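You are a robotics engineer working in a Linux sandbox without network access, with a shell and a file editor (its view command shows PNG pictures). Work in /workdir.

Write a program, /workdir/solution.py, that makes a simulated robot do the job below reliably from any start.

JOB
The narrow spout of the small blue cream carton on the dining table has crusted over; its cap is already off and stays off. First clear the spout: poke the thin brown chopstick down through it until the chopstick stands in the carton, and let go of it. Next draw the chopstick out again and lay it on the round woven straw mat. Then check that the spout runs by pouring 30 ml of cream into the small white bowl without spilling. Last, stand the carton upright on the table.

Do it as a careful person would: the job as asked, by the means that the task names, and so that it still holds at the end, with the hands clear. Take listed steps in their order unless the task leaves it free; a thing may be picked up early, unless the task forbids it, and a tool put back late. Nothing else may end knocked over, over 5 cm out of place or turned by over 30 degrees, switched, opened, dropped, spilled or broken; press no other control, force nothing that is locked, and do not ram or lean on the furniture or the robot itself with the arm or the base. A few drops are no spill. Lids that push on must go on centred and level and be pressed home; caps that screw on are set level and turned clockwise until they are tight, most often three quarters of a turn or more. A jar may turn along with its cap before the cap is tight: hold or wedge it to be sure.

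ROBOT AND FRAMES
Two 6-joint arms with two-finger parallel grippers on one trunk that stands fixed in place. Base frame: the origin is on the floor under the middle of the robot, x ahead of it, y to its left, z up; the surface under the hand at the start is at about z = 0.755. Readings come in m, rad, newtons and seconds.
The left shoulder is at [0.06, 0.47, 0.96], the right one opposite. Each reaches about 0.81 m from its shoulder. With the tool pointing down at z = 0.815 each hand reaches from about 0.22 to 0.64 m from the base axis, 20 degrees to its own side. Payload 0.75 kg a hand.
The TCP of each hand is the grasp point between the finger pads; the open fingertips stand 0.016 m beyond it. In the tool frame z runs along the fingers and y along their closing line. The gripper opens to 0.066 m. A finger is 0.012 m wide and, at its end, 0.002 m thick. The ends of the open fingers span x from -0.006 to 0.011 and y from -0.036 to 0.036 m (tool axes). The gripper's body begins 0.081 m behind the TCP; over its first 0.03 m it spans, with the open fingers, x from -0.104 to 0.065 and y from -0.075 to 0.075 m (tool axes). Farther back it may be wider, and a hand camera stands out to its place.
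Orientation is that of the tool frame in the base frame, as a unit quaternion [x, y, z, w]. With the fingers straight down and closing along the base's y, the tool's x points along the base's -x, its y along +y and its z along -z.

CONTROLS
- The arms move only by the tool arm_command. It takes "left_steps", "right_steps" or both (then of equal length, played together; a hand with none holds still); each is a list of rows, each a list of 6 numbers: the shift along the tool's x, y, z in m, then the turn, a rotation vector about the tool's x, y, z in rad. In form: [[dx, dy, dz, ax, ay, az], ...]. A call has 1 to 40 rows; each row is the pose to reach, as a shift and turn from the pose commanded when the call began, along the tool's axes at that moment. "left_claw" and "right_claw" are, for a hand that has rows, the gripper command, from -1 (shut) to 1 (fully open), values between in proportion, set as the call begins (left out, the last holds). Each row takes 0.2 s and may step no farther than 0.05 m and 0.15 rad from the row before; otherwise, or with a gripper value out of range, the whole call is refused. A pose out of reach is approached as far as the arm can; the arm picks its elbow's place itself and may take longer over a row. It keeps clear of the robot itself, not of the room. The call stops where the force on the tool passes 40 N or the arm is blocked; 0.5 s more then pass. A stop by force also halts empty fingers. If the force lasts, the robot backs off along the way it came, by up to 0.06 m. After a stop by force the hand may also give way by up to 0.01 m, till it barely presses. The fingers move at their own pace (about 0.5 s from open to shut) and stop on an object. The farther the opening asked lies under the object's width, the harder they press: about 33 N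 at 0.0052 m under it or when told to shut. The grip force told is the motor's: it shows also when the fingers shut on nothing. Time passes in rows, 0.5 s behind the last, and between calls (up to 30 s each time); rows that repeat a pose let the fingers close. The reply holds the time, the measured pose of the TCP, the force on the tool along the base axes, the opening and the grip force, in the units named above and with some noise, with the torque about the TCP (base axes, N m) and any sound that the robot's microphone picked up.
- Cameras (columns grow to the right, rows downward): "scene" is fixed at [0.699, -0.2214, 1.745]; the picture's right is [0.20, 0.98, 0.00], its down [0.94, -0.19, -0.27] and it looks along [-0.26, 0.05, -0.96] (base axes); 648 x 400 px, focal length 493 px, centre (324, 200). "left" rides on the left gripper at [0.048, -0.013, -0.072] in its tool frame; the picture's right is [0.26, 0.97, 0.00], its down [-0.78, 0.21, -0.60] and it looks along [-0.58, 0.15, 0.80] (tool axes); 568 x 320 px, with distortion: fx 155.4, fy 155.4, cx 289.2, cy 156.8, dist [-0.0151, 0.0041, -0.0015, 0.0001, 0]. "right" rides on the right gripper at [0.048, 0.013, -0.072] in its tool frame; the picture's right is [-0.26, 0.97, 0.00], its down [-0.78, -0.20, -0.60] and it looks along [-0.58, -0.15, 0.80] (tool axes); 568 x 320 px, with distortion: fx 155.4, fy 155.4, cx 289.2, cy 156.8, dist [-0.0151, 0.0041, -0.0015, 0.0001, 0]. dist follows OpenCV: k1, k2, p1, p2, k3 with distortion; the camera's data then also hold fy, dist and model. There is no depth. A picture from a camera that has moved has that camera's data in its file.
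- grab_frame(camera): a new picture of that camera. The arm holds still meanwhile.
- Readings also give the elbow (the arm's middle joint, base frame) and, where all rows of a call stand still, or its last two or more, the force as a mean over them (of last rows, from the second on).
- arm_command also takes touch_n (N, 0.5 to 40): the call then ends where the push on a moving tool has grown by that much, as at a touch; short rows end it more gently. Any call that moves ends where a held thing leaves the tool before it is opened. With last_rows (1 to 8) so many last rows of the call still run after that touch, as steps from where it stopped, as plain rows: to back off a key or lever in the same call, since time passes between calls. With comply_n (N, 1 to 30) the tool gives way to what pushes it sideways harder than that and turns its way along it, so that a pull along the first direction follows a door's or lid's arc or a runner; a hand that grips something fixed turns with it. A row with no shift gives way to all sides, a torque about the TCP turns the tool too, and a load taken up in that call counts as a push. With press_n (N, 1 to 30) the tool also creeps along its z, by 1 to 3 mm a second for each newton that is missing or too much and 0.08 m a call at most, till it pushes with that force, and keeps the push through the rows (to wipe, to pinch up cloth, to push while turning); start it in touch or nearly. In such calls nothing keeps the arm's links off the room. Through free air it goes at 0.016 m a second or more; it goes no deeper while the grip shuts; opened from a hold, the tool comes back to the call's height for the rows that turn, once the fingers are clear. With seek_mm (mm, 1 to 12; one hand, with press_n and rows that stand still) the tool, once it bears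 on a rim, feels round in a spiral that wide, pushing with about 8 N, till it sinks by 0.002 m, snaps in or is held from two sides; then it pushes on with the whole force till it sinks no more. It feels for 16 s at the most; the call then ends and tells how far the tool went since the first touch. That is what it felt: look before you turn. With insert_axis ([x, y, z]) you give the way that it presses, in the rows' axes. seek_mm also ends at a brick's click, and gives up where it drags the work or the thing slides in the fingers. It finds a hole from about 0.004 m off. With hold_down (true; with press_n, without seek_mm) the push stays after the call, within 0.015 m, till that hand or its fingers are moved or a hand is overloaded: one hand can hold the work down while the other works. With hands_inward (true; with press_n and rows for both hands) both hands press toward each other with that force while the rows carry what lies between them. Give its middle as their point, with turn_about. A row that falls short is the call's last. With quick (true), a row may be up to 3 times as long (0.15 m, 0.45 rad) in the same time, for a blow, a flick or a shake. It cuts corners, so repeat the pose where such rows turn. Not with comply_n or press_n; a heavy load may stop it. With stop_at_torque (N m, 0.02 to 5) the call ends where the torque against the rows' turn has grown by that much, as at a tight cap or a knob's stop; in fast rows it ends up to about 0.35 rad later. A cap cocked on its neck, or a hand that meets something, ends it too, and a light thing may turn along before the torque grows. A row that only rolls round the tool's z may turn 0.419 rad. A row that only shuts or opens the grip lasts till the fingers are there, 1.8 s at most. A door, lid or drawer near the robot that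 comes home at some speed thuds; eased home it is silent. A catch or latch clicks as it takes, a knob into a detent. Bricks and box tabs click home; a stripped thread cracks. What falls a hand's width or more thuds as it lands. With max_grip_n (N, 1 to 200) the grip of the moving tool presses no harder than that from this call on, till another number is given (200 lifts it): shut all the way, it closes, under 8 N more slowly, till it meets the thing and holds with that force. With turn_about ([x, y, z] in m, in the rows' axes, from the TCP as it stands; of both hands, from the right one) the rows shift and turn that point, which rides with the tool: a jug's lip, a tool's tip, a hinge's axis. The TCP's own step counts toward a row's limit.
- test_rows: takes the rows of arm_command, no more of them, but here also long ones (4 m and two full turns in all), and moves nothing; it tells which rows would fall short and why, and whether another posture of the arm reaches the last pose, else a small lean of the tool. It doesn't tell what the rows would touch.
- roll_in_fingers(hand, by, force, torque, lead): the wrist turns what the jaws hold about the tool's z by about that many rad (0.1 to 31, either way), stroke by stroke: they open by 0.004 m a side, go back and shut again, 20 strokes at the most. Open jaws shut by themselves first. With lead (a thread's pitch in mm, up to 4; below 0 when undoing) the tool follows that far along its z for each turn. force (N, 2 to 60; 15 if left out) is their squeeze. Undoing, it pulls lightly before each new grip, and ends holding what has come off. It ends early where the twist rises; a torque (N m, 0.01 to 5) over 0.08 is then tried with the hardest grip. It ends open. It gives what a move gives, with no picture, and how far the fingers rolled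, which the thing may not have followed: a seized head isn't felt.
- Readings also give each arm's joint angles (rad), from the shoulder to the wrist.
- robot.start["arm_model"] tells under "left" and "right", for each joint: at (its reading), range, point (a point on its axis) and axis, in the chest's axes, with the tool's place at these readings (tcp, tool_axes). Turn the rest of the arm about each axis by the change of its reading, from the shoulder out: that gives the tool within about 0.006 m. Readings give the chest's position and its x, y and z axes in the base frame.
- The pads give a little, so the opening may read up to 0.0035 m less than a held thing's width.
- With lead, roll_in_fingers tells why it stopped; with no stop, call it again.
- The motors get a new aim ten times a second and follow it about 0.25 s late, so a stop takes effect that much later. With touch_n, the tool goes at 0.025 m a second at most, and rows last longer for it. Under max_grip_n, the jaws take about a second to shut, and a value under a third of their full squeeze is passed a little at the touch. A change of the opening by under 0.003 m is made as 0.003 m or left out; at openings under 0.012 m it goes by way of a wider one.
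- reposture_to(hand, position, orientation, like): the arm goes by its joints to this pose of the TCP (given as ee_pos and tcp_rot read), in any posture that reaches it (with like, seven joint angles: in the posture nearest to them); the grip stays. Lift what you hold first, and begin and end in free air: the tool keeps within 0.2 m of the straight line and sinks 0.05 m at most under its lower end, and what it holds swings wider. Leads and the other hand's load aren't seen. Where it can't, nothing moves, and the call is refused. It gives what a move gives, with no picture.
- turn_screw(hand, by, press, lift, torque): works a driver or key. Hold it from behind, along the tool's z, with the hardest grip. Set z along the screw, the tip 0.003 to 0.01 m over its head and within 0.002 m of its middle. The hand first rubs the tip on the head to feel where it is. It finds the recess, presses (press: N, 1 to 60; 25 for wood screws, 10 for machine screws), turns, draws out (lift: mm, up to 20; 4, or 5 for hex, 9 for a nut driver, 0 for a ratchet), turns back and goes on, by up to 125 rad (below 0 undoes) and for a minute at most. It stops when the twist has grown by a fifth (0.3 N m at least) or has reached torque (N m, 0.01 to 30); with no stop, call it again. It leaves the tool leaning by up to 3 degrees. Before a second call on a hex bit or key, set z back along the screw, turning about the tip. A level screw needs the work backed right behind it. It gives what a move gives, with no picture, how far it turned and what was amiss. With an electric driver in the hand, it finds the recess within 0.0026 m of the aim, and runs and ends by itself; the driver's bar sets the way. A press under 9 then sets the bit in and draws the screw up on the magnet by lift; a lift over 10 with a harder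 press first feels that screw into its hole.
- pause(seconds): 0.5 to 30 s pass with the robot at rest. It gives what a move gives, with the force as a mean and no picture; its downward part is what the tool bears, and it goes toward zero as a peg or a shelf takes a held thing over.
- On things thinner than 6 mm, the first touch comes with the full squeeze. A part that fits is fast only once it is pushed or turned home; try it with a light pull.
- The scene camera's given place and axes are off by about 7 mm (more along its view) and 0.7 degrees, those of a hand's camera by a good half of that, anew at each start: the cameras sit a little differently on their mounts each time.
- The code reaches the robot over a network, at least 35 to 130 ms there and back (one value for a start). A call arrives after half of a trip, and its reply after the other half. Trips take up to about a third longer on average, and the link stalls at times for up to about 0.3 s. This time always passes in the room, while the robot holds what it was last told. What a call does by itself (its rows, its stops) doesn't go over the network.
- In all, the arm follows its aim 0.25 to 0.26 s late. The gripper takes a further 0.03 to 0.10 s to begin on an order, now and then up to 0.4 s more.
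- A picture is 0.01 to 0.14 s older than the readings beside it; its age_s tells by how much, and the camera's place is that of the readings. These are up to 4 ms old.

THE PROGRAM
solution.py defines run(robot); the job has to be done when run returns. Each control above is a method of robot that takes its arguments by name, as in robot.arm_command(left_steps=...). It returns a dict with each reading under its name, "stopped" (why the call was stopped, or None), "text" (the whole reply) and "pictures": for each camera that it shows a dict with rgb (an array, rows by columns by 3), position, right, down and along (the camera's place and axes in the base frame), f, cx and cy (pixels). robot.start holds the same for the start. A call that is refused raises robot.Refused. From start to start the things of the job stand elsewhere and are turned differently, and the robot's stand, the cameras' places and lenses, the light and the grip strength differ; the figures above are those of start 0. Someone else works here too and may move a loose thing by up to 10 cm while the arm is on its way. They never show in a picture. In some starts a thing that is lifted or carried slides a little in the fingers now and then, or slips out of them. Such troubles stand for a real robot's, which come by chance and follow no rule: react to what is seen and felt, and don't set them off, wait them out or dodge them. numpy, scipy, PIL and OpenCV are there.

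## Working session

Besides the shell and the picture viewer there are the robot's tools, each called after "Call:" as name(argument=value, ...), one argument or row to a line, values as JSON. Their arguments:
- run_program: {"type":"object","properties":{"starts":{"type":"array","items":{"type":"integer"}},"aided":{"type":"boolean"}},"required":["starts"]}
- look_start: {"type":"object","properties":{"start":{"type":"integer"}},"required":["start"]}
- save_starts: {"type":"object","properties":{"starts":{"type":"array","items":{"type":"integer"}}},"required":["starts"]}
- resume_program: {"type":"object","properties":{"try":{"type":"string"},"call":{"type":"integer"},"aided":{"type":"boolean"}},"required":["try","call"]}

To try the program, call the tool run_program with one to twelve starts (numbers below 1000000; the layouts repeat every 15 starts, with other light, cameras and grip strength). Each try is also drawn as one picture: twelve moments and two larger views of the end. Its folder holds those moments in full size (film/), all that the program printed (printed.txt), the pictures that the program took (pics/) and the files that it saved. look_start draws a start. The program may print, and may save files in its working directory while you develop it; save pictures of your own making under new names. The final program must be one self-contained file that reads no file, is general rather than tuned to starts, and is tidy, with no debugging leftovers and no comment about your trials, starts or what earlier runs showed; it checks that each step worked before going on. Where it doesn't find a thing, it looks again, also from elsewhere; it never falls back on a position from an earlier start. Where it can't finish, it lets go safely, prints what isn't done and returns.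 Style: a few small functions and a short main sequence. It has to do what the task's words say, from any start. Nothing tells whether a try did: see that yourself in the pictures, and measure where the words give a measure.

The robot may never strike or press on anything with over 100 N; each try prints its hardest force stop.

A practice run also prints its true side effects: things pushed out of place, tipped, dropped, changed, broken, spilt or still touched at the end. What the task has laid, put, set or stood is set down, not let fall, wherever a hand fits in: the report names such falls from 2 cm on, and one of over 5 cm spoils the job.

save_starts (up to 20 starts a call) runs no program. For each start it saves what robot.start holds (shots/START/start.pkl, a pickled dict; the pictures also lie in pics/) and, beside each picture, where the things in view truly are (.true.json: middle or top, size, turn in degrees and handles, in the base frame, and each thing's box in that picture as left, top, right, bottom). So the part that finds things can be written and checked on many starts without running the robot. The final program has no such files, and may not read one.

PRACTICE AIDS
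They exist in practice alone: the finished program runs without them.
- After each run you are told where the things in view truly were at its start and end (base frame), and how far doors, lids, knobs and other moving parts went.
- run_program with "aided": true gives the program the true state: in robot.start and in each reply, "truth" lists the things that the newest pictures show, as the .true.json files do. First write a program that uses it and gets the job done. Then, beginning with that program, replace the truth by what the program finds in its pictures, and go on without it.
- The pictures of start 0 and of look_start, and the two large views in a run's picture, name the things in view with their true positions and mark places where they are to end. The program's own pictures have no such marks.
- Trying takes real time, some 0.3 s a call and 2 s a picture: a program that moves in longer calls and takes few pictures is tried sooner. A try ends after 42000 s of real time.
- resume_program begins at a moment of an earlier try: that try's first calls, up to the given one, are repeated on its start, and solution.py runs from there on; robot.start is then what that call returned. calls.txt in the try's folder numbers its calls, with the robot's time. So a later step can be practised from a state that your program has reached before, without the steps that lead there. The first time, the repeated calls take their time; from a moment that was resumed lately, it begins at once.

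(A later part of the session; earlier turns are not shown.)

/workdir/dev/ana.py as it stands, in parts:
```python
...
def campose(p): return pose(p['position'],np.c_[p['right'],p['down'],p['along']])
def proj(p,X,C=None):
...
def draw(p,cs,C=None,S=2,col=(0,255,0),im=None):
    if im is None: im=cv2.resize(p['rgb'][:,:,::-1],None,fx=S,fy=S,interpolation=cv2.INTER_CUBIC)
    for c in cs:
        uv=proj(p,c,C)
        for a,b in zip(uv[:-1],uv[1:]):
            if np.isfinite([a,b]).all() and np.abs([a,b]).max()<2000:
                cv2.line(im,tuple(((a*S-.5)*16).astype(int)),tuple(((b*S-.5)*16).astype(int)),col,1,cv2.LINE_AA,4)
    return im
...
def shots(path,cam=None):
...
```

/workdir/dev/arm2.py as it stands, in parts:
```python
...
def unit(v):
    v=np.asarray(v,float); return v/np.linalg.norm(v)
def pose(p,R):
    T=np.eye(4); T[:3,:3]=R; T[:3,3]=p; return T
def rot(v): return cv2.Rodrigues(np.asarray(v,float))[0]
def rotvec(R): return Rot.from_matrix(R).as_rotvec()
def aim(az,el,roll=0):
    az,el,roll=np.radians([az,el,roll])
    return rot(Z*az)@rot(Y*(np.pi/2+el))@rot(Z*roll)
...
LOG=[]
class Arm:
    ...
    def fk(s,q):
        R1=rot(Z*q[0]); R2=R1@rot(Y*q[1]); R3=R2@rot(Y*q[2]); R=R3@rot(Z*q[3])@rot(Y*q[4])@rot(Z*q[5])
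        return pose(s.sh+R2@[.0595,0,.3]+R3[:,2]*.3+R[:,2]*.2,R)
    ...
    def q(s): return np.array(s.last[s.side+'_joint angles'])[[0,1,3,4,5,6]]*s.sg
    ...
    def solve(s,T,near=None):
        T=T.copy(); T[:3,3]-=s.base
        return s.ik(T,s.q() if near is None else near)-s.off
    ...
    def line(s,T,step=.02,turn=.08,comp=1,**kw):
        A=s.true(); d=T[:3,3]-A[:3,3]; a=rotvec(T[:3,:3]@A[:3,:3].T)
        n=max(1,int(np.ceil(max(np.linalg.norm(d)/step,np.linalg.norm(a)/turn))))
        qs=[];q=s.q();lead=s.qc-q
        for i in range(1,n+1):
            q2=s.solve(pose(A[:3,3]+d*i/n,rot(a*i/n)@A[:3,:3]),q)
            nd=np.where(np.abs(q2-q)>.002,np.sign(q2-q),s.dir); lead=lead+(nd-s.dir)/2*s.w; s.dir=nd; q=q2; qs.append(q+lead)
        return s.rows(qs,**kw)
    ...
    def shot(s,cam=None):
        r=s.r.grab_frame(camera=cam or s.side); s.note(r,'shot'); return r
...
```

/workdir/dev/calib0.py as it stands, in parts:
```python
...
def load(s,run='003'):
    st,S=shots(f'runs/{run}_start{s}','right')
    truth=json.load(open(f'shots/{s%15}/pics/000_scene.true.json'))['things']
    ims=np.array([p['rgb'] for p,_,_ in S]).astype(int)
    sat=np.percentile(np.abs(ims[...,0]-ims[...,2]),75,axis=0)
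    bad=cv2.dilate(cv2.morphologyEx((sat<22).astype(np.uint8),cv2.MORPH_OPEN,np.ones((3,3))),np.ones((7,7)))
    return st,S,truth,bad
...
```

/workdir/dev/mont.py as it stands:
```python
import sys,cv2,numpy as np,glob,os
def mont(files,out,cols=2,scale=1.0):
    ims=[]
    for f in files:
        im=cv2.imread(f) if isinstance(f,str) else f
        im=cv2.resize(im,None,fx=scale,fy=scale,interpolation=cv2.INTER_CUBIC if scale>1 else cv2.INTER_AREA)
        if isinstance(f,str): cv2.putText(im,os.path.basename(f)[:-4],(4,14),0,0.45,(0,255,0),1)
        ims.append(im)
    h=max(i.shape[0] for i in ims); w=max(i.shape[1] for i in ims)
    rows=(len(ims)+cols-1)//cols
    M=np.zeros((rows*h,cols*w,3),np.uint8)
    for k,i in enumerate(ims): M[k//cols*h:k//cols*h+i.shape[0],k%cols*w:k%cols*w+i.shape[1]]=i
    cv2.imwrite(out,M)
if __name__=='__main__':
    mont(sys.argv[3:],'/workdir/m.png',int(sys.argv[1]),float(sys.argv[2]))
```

View /workdir/m.png

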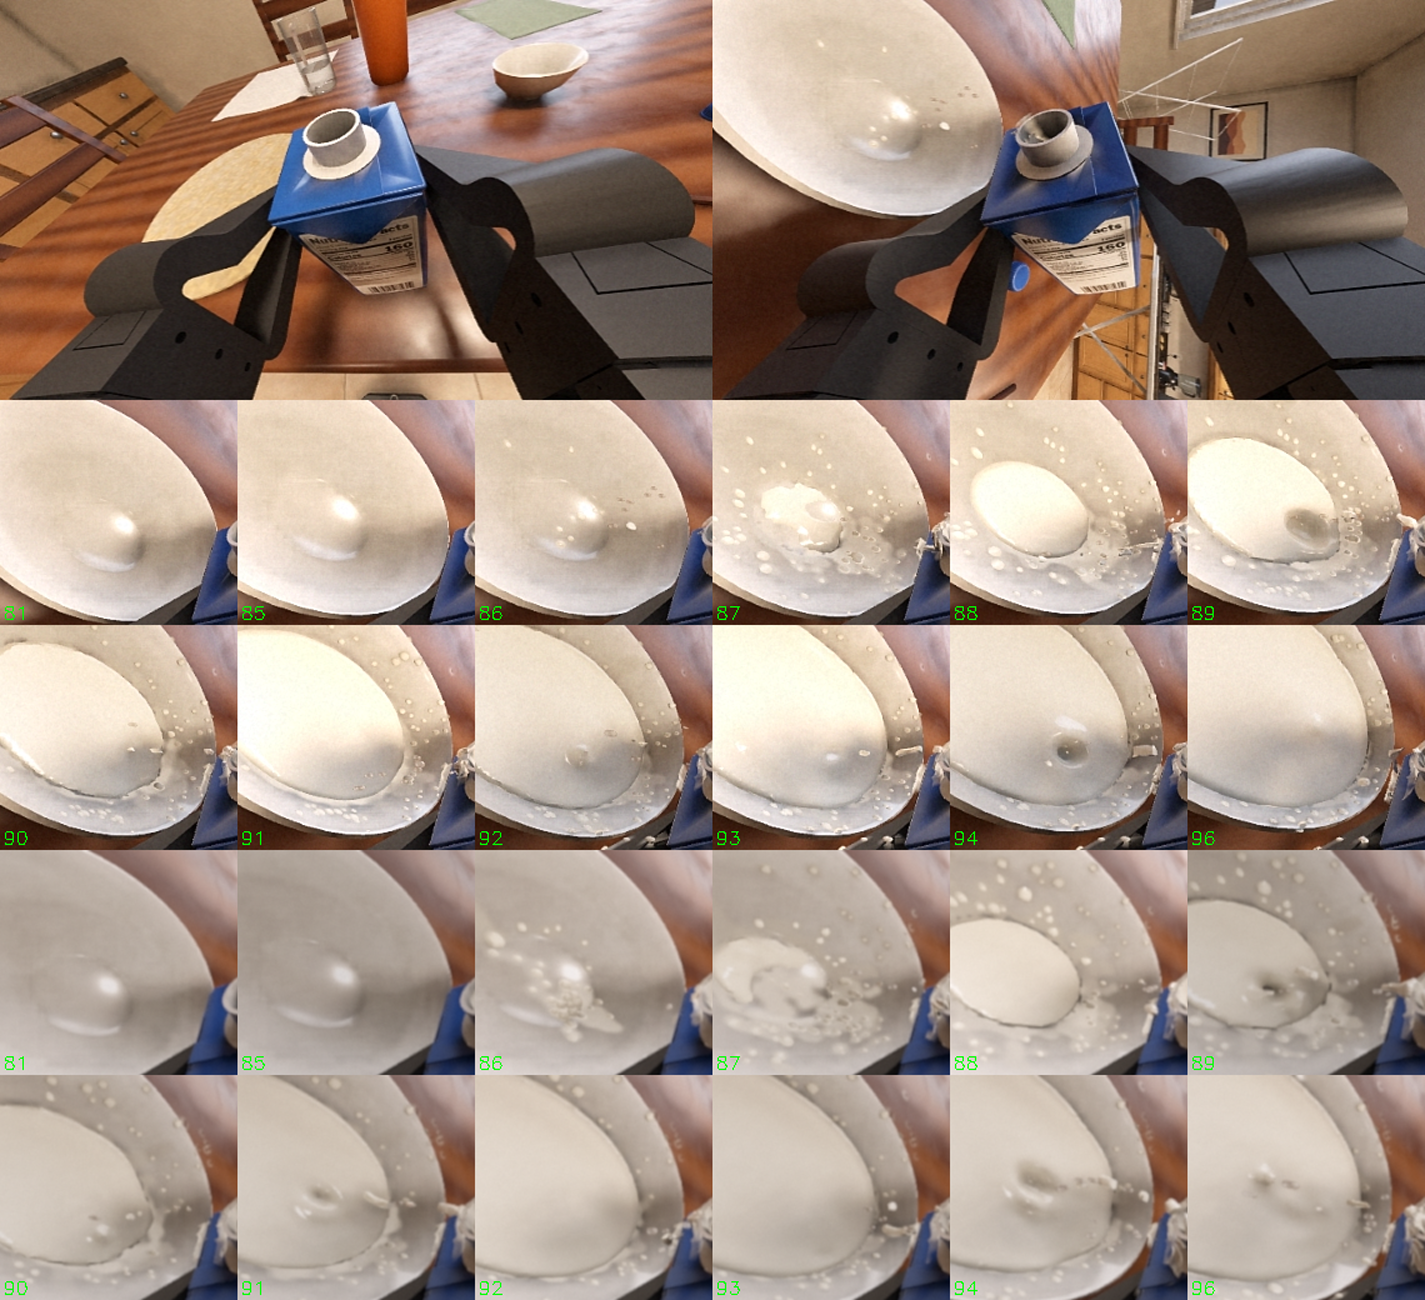

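```bash
cd /workdir; grep -n pause runs/008_start3/calls.txt | awk '{printf "%s ",$0}' | cut -c1-600; cat > dev/p7.py <<'E'
def run(robot):
    R=Arm(robot,'right')
    R.off=np.radians([0.6,0.02,-0.11,-1.02,-1.67,0.06]); R.base=np.array([-.0034,-.002,.0015])
    b=np.array([.612,-.315,.776]); G=pose([0,0,.855],aim(0,15,180))
    lipT=np.linalg.inv(G)@pose([0,0,.888],np.eye(3))
    head=np.radians(-15); d=rot(Z*(head+np.radians(70)))@X
    def at(th,o=(0,0,0)):
        t=np.radians(th); Rc=rot(np.cross(Z,d)*t)@rot(Z*head)
        h=.797+.012+.037/np.sin(t)+max(0,.05/np.tan(t))+(75-min(th,75))*.002
        return pose(np.r_[b[:2],h]-d*.012+o,Rc)@np.linalg.inv(lipT)
    R.line(at(78)); robot.pause(seconds=3); R.shot()
    for o in (.03*d,.03*d+Z*.03,.03*d+Z*.01-X*.04,.04*d+Z*.04+X*.03):
        R.line(at(78,o)); R.shot()
    o=np.array([-.02,.14,.02])
    R.line(at(78,o)); 
    for th in (90,100,110,120): R.line(at(th,o)); robot.pause(seconds=3)
    robot.pause(seconds=20); R.shot(); R.shot('scene')
    pickle.dump((robot.start,LOG),open('log.pkl','wb'))
E
cat dev/arm2.py dev/p7.py > solution.py
```

```text
31:31 35.2 s pause 35:35 40.8 s pause 39:39 46.4 s pause 43:43 52.0 s pause 47:47 57.6 s pause 51:51 63.3 s pause 55:55 68.9 s pause 59:59 74.5 s pause 63:63 80.1 s pause 67:67 85.7 s pause 71:71 91.3 s pause 75:75 97.0 s pause 79:79 102.8 s pause 83:83 108.4 s pause 87:87 114.0 s pause 91:91 119.6 s pause 95:95 125.2 s pause 99:99 130.8 s pause 103:103 136.4 s pause 107:107 142.2 s pause 
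```

Call:
resume_program(
  try="runs/008_start3",
  call=55,
)

```text
start 3: the program ran to its end; ended at 121 s after 23 calls; force stops 0; side effects: cream carton tipped; spilled 118 ml or g; cream carton is still touched; something was spilt; picture: runs/009_start3/film.png
truly, at the start (base frame, m): chopstick middle [0.426, -0.323, 0.758], turned 159.0 degrees; woven place mat middle [0.524, 0.1, 0.757], turned 72.0 degrees; heavy cream carton middle [0.405, -0.111, 0.821], turned -177.0 degrees; ramekin middle [0.612, -0.315, 0.776], turned -8.0 degrees; dining table top [0.55, -0.15, 0.755], turned 90.0 degrees; lid middle [0.5, -0.42, 0.76], turned 90.0 degrees
truly, at the end (base frame, m): chopstick middle [0.426, -0.323, 0.758], turned 159.0 degrees; cream carton top [0.511, -0.289, 0.894], turned 140.0 degrees; woven place mat middle [0.524, 0.1, 0.757], turned 72.0 degrees; heavy cream carton middle [0.545, -0.239, 0.878], turned 140.0 degrees; ramekin middle [0.612, -0.315, 0.776], turned -8.0 degrees; dining table top [0.55, -0.15, 0.755], turned 90.0 degrees; juice jug middle [0.797, -0.14, 0.82], turned 30.0 degrees; sparkling water jug middle [0.837, 0.01, 0.82], turned 30.0 degrees
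```

Call:
resume_program(
  try="runs/008_start3",
  call=87,
)

```text
start 3: the program ran to its end; ended at 166 s after 23 calls; force stops 0; side effects: cream carton tipped; spilled 80 ml or g; cream carton is still touched; something was spilt; picture: runs/010_start3/film.png
truly, at the start (base frame, m): chopstick middle [0.426, -0.323, 0.758], turned 159.0 degrees; woven place mat middle [0.524, 0.1, 0.757], turned 72.0 degrees; heavy cream carton middle [0.405, -0.111, 0.821], turned -177.0 degrees; ramekin middle [0.612, -0.315, 0.776], turned -8.0 degrees; dining table top [0.55, -0.15, 0.755], turned 90.0 degrees; lid middle [0.5, -0.42, 0.76], turned 90.0 degrees
truly, at the end (base frame, m): chopstick middle [0.426, -0.323, 0.758], turned 159.0 degrees; cream carton top [0.51, -0.288, 0.895], turned 140.0 degrees; woven place mat middle [0.524, 0.1, 0.757], turned 72.0 degrees; heavy cream carton middle [0.545, -0.238, 0.88], turned 140.0 degrees; ramekin middle [0.612, -0.315, 0.776], turned -8.0 degrees; dining table top [0.55, -0.15, 0.755], turned 90.0 degrees; juice jug middle [0.797, -0.14, 0.82], turned 30.0 degrees; sparkling water jug middle [0.837, 0.01, 0.82], turned 30.0 degrees
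```

Call:
resume_program(
  try="runs/008_start3",
  call=83,
)

```text
start 3: the program ran to its end; ended at 160 s after 23 calls; force stops 0; side effects: cream carton tipped; spilled 90 ml or g; cream carton is still touched; something was spilt; picture: runs/011_start3/film.png
truly, at the start (base frame, m): chopstick middle [0.426, -0.323, 0.758], turned 159.0 degrees; woven place mat middle [0.524, 0.1, 0.757], turned 72.0 degrees; heavy cream carton middle [0.405, -0.111, 0.821], turned -177.0 degrees; ramekin middle [0.612, -0.315, 0.776], turned -8.0 degrees; dining table top [0.55, -0.15, 0.755], turned 90.0 degrees; lid middle [0.5, -0.42, 0.76], turned 90.0 degrees
truly, at the end (base frame, m): chopstick middle [0.426, -0.323, 0.758], turned 159.0 degrees; cream carton top [0.51, -0.288, 0.892], turned 140.0 degrees; woven place mat middle [0.524, 0.1, 0.757], turned 72.0 degrees; heavy cream carton middle [0.545, -0.238, 0.877], turned 140.0 degrees; ramekin middle [0.612, -0.315, 0.776], turned -8.0 degrees; dining table top [0.55, -0.15, 0.755], turned 90.0 degrees; juice jug middle [0.797, -0.14, 0.82], turned 30.0 degrees; sparkling water jug middle [0.837, 0.01, 0.82], turned 30.0 degrees
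```

Call:
resume_program(
  try="runs/008_start3",
  call=79,
)

```text
start 3: the program ran to its end; ended at 154 s after 23 calls; force stops 0; side effects: cream carton tipped; spilled 86 ml or g; cream carton is still touched; something was spilt; picture: runs/012_start3/film.png
truly, at the start (base frame, m): chopstick middle [0.426, -0.323, 0.758], turned 159.0 degrees; woven place mat middle [0.524, 0.1, 0.757], turned 72.0 degrees; heavy cream carton middle [0.405, -0.111, 0.821], turned -177.0 degrees; ramekin middle [0.612, -0.315, 0.776], turned -8.0 degrees; dining table top [0.55, -0.15, 0.755], turned 90.0 degrees; lid middle [0.5, -0.42, 0.76], turned 90.0 degrees
truly, at the end (base frame, m): chopstick middle [0.426, -0.323, 0.758], turned 159.0 degrees; cream carton top [0.516, -0.295, 0.891], turned 146.0 degrees; woven place mat middle [0.524, 0.1, 0.757], turned 72.0 degrees; heavy cream carton middle [0.547, -0.242, 0.879], turned 146.0 degrees; ramekin middle [0.612, -0.315, 0.776], turned -8.0 degrees; dining table top [0.55, -0.15, 0.755], turned 90.0 degrees; juice jug middle [0.797, -0.14, 0.82], turned 30.0 degrees; sparkling water jug middle [0.837, 0.01, 0.82], turned 30.0 degrees
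```

Call:
resume_program(
  try="runs/008_start3",
  call=75,
)

```text
start 3: the program ran to its end; ended at 149 s after 23 calls; force stops 0; side effects: cream carton tipped; spilled 105 ml or g; cream carton is still touched; something was spilt; picture: runs/013_start3/film.png
truly, at the start (base frame, m): chopstick middle [0.426, -0.323, 0.758], turned 159.0 degrees; woven place mat middle [0.524, 0.1, 0.757], turned 72.0 degrees; heavy cream carton middle [0.405, -0.111, 0.821], turned -177.0 degrees; ramekin middle [0.612, -0.315, 0.776], turned -8.0 degrees; dining table top [0.55, -0.15, 0.755], turned 90.0 degrees; lid middle [0.5, -0.42, 0.76], turned 90.0 degrees
truly, at the end (base frame, m): chopstick middle [0.426, -0.323, 0.758], turned 159.0 degrees; cream carton top [0.51, -0.287, 0.894], turned 140.0 degrees; woven place mat middle [0.524, 0.1, 0.757], turned 72.0 degrees; heavy cream carton middle [0.545, -0.237, 0.879], turned 140.0 degrees; ramekin middle [0.612, -0.315, 0.776], turned -8.0 degrees; dining table top [0.55, -0.15, 0.755], turned 90.0 degrees; juice jug middle [0.797, -0.14, 0.82], turned 30.0 degrees; sparkling water jug middle [0.837, 0.01, 0.82], turned 30.0 degrees
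```

Call:
resume_program(
  try="runs/008_start3",
  call=95,
)

```text
start 3: the program ran to its end; ended at 177 s after 23 calls; force stops 0; side effects: cream carton tipped; spilled 67 ml or g; cream carton is still touched; something was spilt; picture: runs/014_start3/film.png
truly, at the start (base frame, m): chopstick middle [0.426, -0.323, 0.758], turned 159.0 degrees; woven place mat middle [0.524, 0.1, 0.757], turned 72.0 degrees; heavy cream carton middle [0.405, -0.111, 0.821], turned -177.0 degrees; ramekin middle [0.612, -0.315, 0.776], turned -8.0 degrees; dining table top [0.55, -0.15, 0.755], turned 90.0 degrees; lid middle [0.5, -0.42, 0.76], turned 90.0 degrees
truly, at the end (base frame, m): chopstick middle [0.426, -0.323, 0.758], turned 159.0 degrees; cream carton top [0.509, -0.287, 0.895], turned 140.0 degrees; woven place mat middle [0.524, 0.1, 0.757], turned 72.0 degrees; heavy cream carton middle [0.544, -0.238, 0.879], turned 140.0 degrees; ramekin middle [0.612, -0.315, 0.776], turned -8.0 degrees; dining table top [0.55, -0.15, 0.755], turned 90.0 degrees; juice jug middle [0.797, -0.14, 0.82], turned 30.0 degrees; sparkling water jug middle [0.837, 0.01, 0.82], turned 30.0 degrees
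```

```bash
cd /workdir
python3 - <<'E'
import sys; sys.path.insert(0,'/workdir/dev')
from ana import *
ims=[]
for run in ('009','013','012','011','010','014'):
    st,S=shots(f'runs/{run}_start3','right')
    print(run,S[5][1]['right_joint angles'],S[5][1]['right_gripper_width'],S[0][1]['right_gripper_width'])
    for k in (0,2,5): ims.append(S[k][0]['rgb'][0:200,0:360,::-1])
mont([ims[i*3+k] for k in range(3) for i in range(6)],'m.png',6,0.72)
E
```

```text
009 [0.799, 1.129, 0.0, 0.826, -1.243, 1.676, -3.056] 0.0529 0.0532
013 [0.803, 1.133, 0.0, 0.813, -1.243, 1.677, -3.054] 0.0529 0.0532
012 [0.799, 1.127, 0.0, 0.815, -1.239, 1.681, -3.061] 0.0529 0.0532
011 [0.801, 1.133, 0.0, 0.817, -1.237, 1.677, -3.056] 0.0529 0.0532
010 [0.801, 1.129, 0.0, 0.817, -1.241, 1.679, -3.056] 0.0529 0.0532
014 [0.801, 1.131, 0.0, 0.813, -1.239, 1.681, -3.06] 0.0529 0.0532
```

View /workdir/m.png

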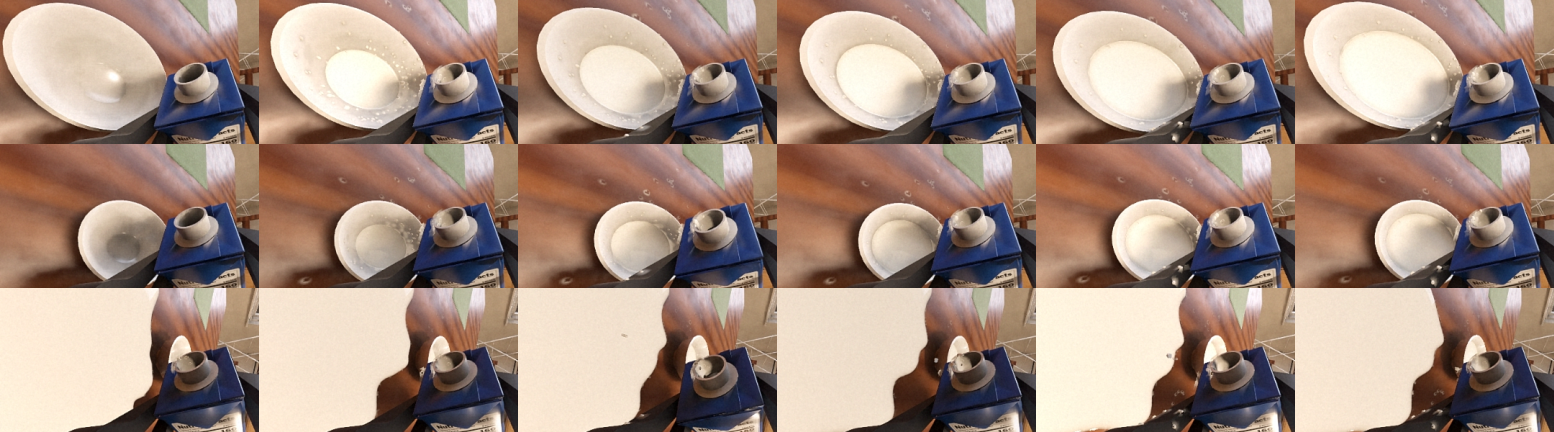

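```bash
cd /workdir; cat > /tmp/a.py <<'E'
import sys; sys.path.insert(0,'/workdir/dev')
from ana import *
def hand(w):
    S=[]
    for s in (1,-1):
        for x,y,z,r in [(0,.001,.012,.006),(0,.002,.003,.008),(0,.004,-.008,.011),(0,.007,-.022,.015),(0,.012,-.038,.02),(0,.012,-.06,.022)]:
            S.append((x,s*(w/2+y),z,r))
    for y in (-.058,-.03,0,.03,.058):
        for x in (-.017,.017): S.append((x,y,-.094,.021))
    S+=[(0,0,-.125,.036),(0,0,-.165,.036),(0,0,-.2,.04),(-.05,0,-.11,.02),(-.083,0,-.105,.032),(.05,.013,-.08,.018)]
    return np.array(S)
def sph(im,p,T,S,sc,C=None):
    P=S[:,:3]@T[:3,:3].T+T[:3,3]
    C=campose(p) if C is None else C
    for c,r in zip(P,S[:,3]):
        v=c-C[:3,3]; d=np.linalg.norm(v)
        if d<r*1.05: continue
        a=unit(np.cross(v,[.1,.2,1]));b=unit(np.cross(v,a)); t=np.linspace(0,2*np.pi,40)[:,None]
        k=1-(r/d)**2
        draw(p,[C[:3,3]+v*k+r*np.sqrt(k)*(a*np.cos(t)+b*np.sin(t))],C,sc,im=im)
ims=[]
for s,side in ((2,'left'),(17,'left'),(14,'left'),(0,'right'),(3,'left'),(6,'right')):
    st=pickle.load(open(f'shots/{s}/start.pkl','rb')); p=st['pictures']['scene']
    T=pose(st[side+'_ee_pos'],Rot.from_quat(st[side+'_tcp_rot']).as_matrix())
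    p=dict(p); p['rgb']=(255*(p['rgb']/255)**.6).astype(np.uint8)
    im=draw(p,[],S=2); sph(im,p,T,hand(.066),2)
    u=(proj(p,T[None,:3,3]-.09*T[:3,2])[0]*2).astype(int)
    im=cv2.copyMakeBorder(im,200,200,200,200,0); ims.append(im[u[1]:u[1]+400,u[0]:u[0]+400])
a=np.vstack([np.hstack(ims[:3]),np.hstack(ims[3:])])
ims=[]
for s in (0,3):
    st=pickle.load(open(f'shots/{s}/start.pkl','rb')); p=st['pictures']['right']; side='right'
    T=pose(st[side+'_ee_pos'],Rot.from_quat(st[side+'_tcp_rot']).as_matrix())
    C=campose(p); C[:3,3]+=T[:3,:3]@({0:[-.0009,.0016,.0064],3:[.0013,.0031,-.0044]}[s])
    im=draw(p,[],S=1); sph(im,p,T,hand(.066)[:12],1,C); ims.append(cv2.resize(im,(600,338)))
cv2.imwrite('m.png',np.vstack([a,np.hstack(ims)]))
E
python3 /tmp/a.py
```

```text
(no output)
```

View /workdir/m.png

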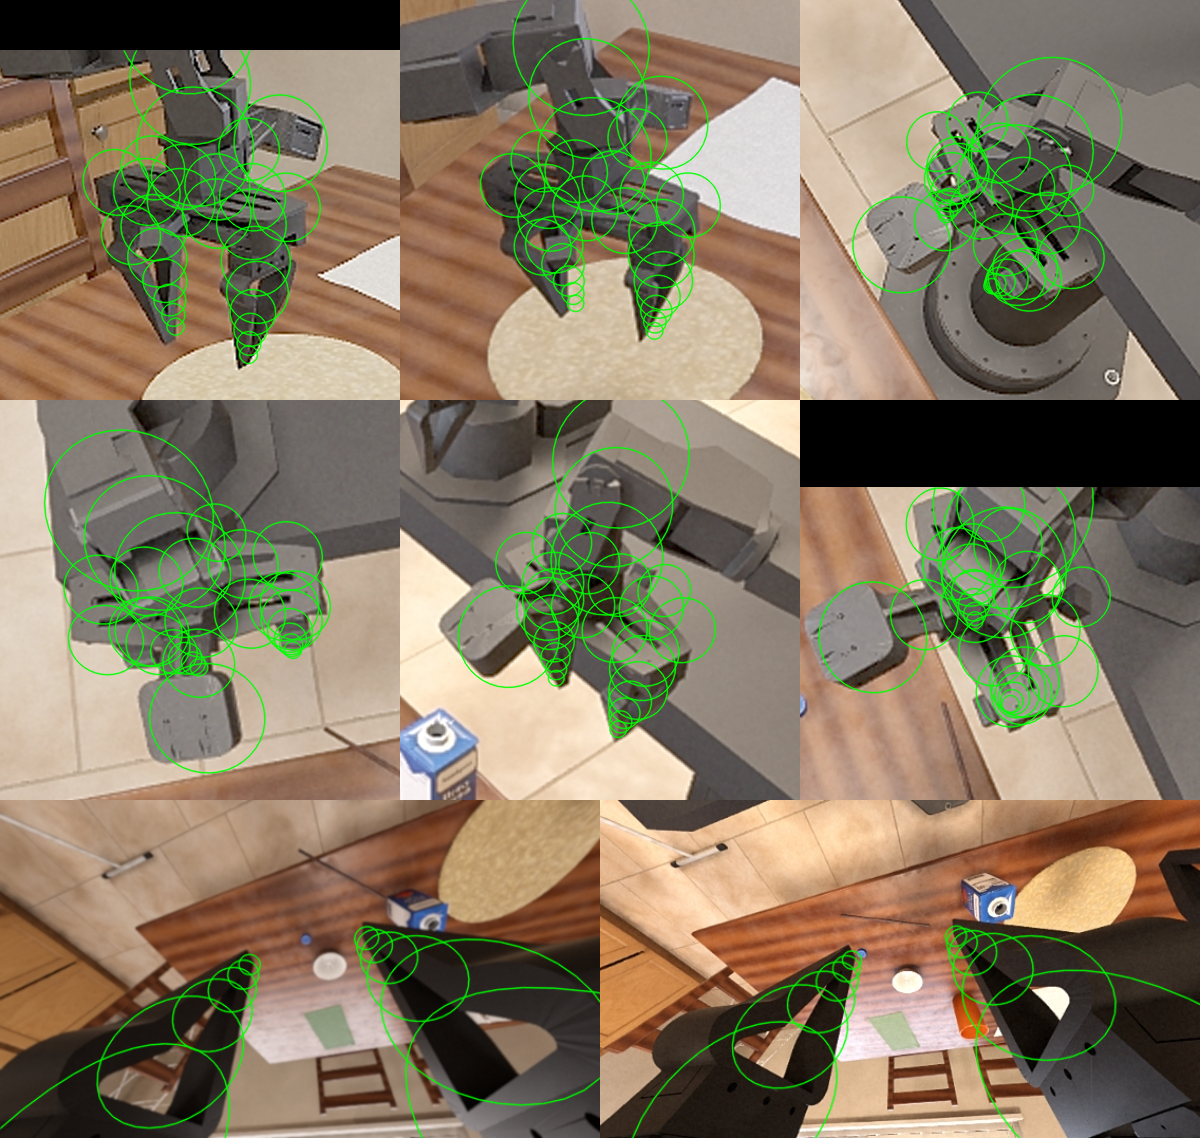

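```bash
cd /workdir; cat > /tmp/a.py <<'E'
import sys; sys.path.insert(0,'/workdir/dev')
from ana import *
import arm2
for s in (0,3,8):
    st,S=shots(f'runs/003_start{s}','right')
    class Rb: start=st
    R=arm2.Arm(Rb,'right'); A=[];B=[];Rr=[];E=[]
    for p,r,_ in S:
        R.last=r; F=R.fk(R.q()); A.append(np.c_[F[:3,:3],np.eye(3)]); B.append(p['position']-F[:3,3]); Rr.append(rotvec(F[:3,:3].T@campose(p)[:3,:3])); E.append(r['right_ee_pos']-F[:3,3])
    A=np.vstack(A);B=np.hstack(B); x=np.linalg.lstsq(A,B,rcond=None)[0]
    print(x*1e3,(A@x-B).std()*1e3,np.mean(Rr,0),np.degrees(np.std(Rr,0)),np.mean(E,0)*1e3,np.std(E,0)*1e3)
for s in range(4):
    st=pickle.load(open(f'shots/{s}/start.pkl','rb')); Rb.start=st; R=arm2.Arm(Rb,'left'); D=np.linalg.inv(R.fk(R.q()))@campose(st['pictures']['left']); print(D[:3,3],rotvec(D[:3,:3]),R.fk(R.q())[:3,3]-st['left_ee_pos'],R.q())
# plate corner: right front top corner in starts 0 and 9
def ray(s,uv):
    p=pickle.load(open(f'shots/{s}/start.pkl','rb'))['pictures']['scene']; return p['position'],unit(p['along']+p['right']*(uv[0]-p['cx'])/p['f']+p['down']*(uv[1]-p['cy'])/p['f'])
L=[ray(0,(85,113)),ray(3,(272,42)),ray(8,(331,82))]
A=sum(np.eye(3)-np.outer(d,d) for o,d in L); b=sum((np.eye(3)-np.outer(d,d))@o for o,d in L); print(np.linalg.solve(A,b))
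E
python3 /tmp/a.py
```

```text
[ 48.3342  12.8279 -72.7197   0.1551  -1.2905   0.6385] 0.26631889801924474 [-0.4486 -0.5833  1.7616] [0.0733 0.059  0.0516] [ 0.0065 -0.0406  0.1237] [0.2524 0.2399 0.3448]
[ 48.2354  12.8323 -72.4302  -1.2447   0.3182   0.9435] 0.2860155041827205 [-0.4488 -0.5833  1.759 ] [0.0881 0.071  0.0727] [-0.0026 -0.0307  0.1917] [0.2397 0.3287 0.354 ]
[ 48.278   12.817  -72.4606   0.2167   1.0554   0.7889] 0.24858813580613268 [-0.4486 -0.5833  1.7611] [0.0555 0.0478 0.0472] [-0.0197 -0.0794  0.1658] [0.2618 0.3463 0.2784]
[ 0.0482 -0.0124 -0.0732] [-0.5442 -0.42    1.2648] [-0.0003 -0.0001 -0.0006] [-0.983  0.677  0.756 -0.002  1.726 -0.981]
[ 0.0481 -0.0131 -0.0723] [-0.5451 -0.4177  1.2634] [-0.0001  0.      0.0003] [-0.946  0.483  1.082 -0.     1.59  -0.942]
[ 0.0484 -0.013  -0.0731] [-0.5456 -0.421   1.2643] [-0.0001 -0.     -0.0006] [-1.117  0.653  0.798 -0.002  1.707 -1.114]
[ 0.048  -0.0129 -0.0729] [-0.5433 -0.4209  1.2612] [-0.0003 -0.     -0.0003] [-1.009  0.901  0.335 -0.     1.922 -1.007]
[ 0.1586 -0.6196  0.8085]
```

```bash
cd /workdir && ls -la . dev runs shots | head -120
```

```text
.:
total 10316
drwxr-xr-x  7 agent agent    4096 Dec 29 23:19 .
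drwxr-xr-x 22 root  root     4096 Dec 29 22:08 ..
drwxr-xr-x  2 agent agent    4096 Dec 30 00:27 dev
-rw-r--r--  1 agent agent 2018031 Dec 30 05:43 m.png
-rw-r--r--  1 agent agent     811 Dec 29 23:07 ov.py
-rw-r--r--  1 agent agent 2406427 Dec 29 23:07 ov0.png
-rw-r--r--  1 agent agent 2650778 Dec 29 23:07 ov12.png
-rw-r--r--  1 agent agent  780931 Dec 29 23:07 ov18.png
-rw-r--r--  1 agent agent 2652414 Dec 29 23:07 ov6.png
drwxr-xr-x  2 agent agent    4096 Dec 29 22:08 pics
drwxr-xr-x 19 agent agent    4096 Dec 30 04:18 runs
drwxr-xr-x 22 agent agent    4096 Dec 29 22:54 shots
-rw-r--r--  1 agent agent    4761 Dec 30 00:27 solution.py
drwxr-xr-x  3 agent agent    4096 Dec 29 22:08 start0

dev:
total 448
drwxr-xr-x 2 agent agent   4096 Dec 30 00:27 .
drwxr-xr-x 7 agent agent   4096 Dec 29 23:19 ..
-rw-r--r-- 1 agent agent   2623 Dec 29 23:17 ana.py
-rw-r--r-- 1 agent agent   3816 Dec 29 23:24 arm2.py
-rw-r--r-- 1 agent agent   3443 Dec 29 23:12 base.py
-rw-r--r-- 1 agent agent   4269 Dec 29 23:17 calib0.py
-rw-r--r-- 1 agent agent   2372 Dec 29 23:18 calib1.py
-rw-r--r-- 1 agent agent    750 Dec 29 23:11 mont.py
-rw-r--r-- 1 agent agent    763 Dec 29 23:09 p1.py
-rw-r--r-- 1 agent agent    991 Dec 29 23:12 p2.py
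-rw-r--r-- 1 agent agent    441 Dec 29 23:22 p3.py
-rw-r--r-- 1 agent agent   1990 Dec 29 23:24 p4.py
-rw-r--r-- 1 agent agent    571 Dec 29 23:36 p5.py
-rw-r--r-- 1 agent agent   2142 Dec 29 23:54 p6.py
-rw-r--r-- 1 agent agent    945 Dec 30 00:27 p7.py
lrwxrwxrwx 1 agent agent      7 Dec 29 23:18 runs -> ../runs
lrwxrwxrwx 1 agent agent      8 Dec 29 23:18 shots -> ../shots
-rw-r--r-- 1 agent agent 119851 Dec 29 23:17 true0.pkl
-rw-r--r-- 1 agent agent 133700 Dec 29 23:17 true3.pkl
-rw-r--r-- 1 agent agent 133260 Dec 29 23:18 true8.pkl

runs:
total 76
drwxr-xr-x 19 agent agent 4096 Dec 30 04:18 .
drwxr-xr-x  7 agent agent 4096 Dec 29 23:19 ..
drwxr-xr-x  4 agent agent 4096 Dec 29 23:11 002_start0
drwxr-xr-x  4 agent agent 4096 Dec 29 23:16 003_start0
drwxr-xr-x  4 agent agent 4096 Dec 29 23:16 003_start3
drwxr-xr-x  4 agent agent 4096 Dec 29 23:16 003_start8
drwxr-xr-x  4 agent agent 4096 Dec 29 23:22 004_start0
drwxr-xr-x  4 agent agent 4096 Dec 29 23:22 004_start3
drwxr-xr-x  4 agent agent 4096 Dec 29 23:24 005_start3
drwxr-xr-x  4 agent agent 4096 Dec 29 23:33 006_start3
drwxr-xr-x  4 agent agent 4096 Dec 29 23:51 007_start3
drwxr-xr-x  4 agent agent 4096 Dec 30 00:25 008_start0
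drwxr-xr-x  4 agent agent 4096 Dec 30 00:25 008_start3
drwxr-xr-x  4 agent agent 4096 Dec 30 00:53 009_start3
drwxr-xr-x  4 agent agent 4096 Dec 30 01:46 010_start3
drwxr-xr-x  4 agent agent 4096 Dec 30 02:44 011_start3
drwxr-xr-x  4 agent agent 4096 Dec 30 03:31 012_start3
drwxr-xr-x  4 agent agent 4096 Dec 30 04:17 013_start3
drwxr-xr-x  4 agent agent 4096 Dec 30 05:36 014_start3

shots:
total 88
drwxr-xr-x 22 agent agent 4096 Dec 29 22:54 .
drwxr-xr-x  7 agent agent 4096 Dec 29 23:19 ..
drwxr-xr-x  3 agent agent 4096 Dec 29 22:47 0
drwxr-xr-x  3 agent agent 4096 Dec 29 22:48 1
drwxr-xr-x  3 agent agent 4096 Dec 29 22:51 10
drwxr-xr-x  3 agent agent 4096 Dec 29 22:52 11
drwxr-xr-x  3 agent agent 4096 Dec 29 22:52 12
drwxr-xr-x  3 agent agent 4096 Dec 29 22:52 13
drwxr-xr-x  3 agent agent 4096 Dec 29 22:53 14
drwxr-xr-x  3 agent agent 4096 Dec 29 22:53 15
drwxr-xr-x  3 agent agent 4096 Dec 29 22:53 16
drwxr-xr-x  3 agent agent 4096 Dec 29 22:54 17
drwxr-xr-x  3 agent agent 4096 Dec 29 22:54 18
drwxr-xr-x  3 agent agent 4096 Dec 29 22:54 19
drwxr-xr-x  3 agent agent 4096 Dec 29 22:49 2
drwxr-xr-x  3 agent agent 4096 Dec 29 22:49 3
drwxr-xr-x  3 agent agent 4096 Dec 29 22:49 4
drwxr-xr-x  3 agent agent 4096 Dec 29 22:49 5
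drwxr-xr-x  3 agent agent 4096 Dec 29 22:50 6
drwxr-xr-x  3 agent agent 4096 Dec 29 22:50 7
drwxr-xr-x  3 agent agent 4096 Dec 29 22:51 8
drwxr-xr-x  3 agent agent 4096 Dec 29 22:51 9
```

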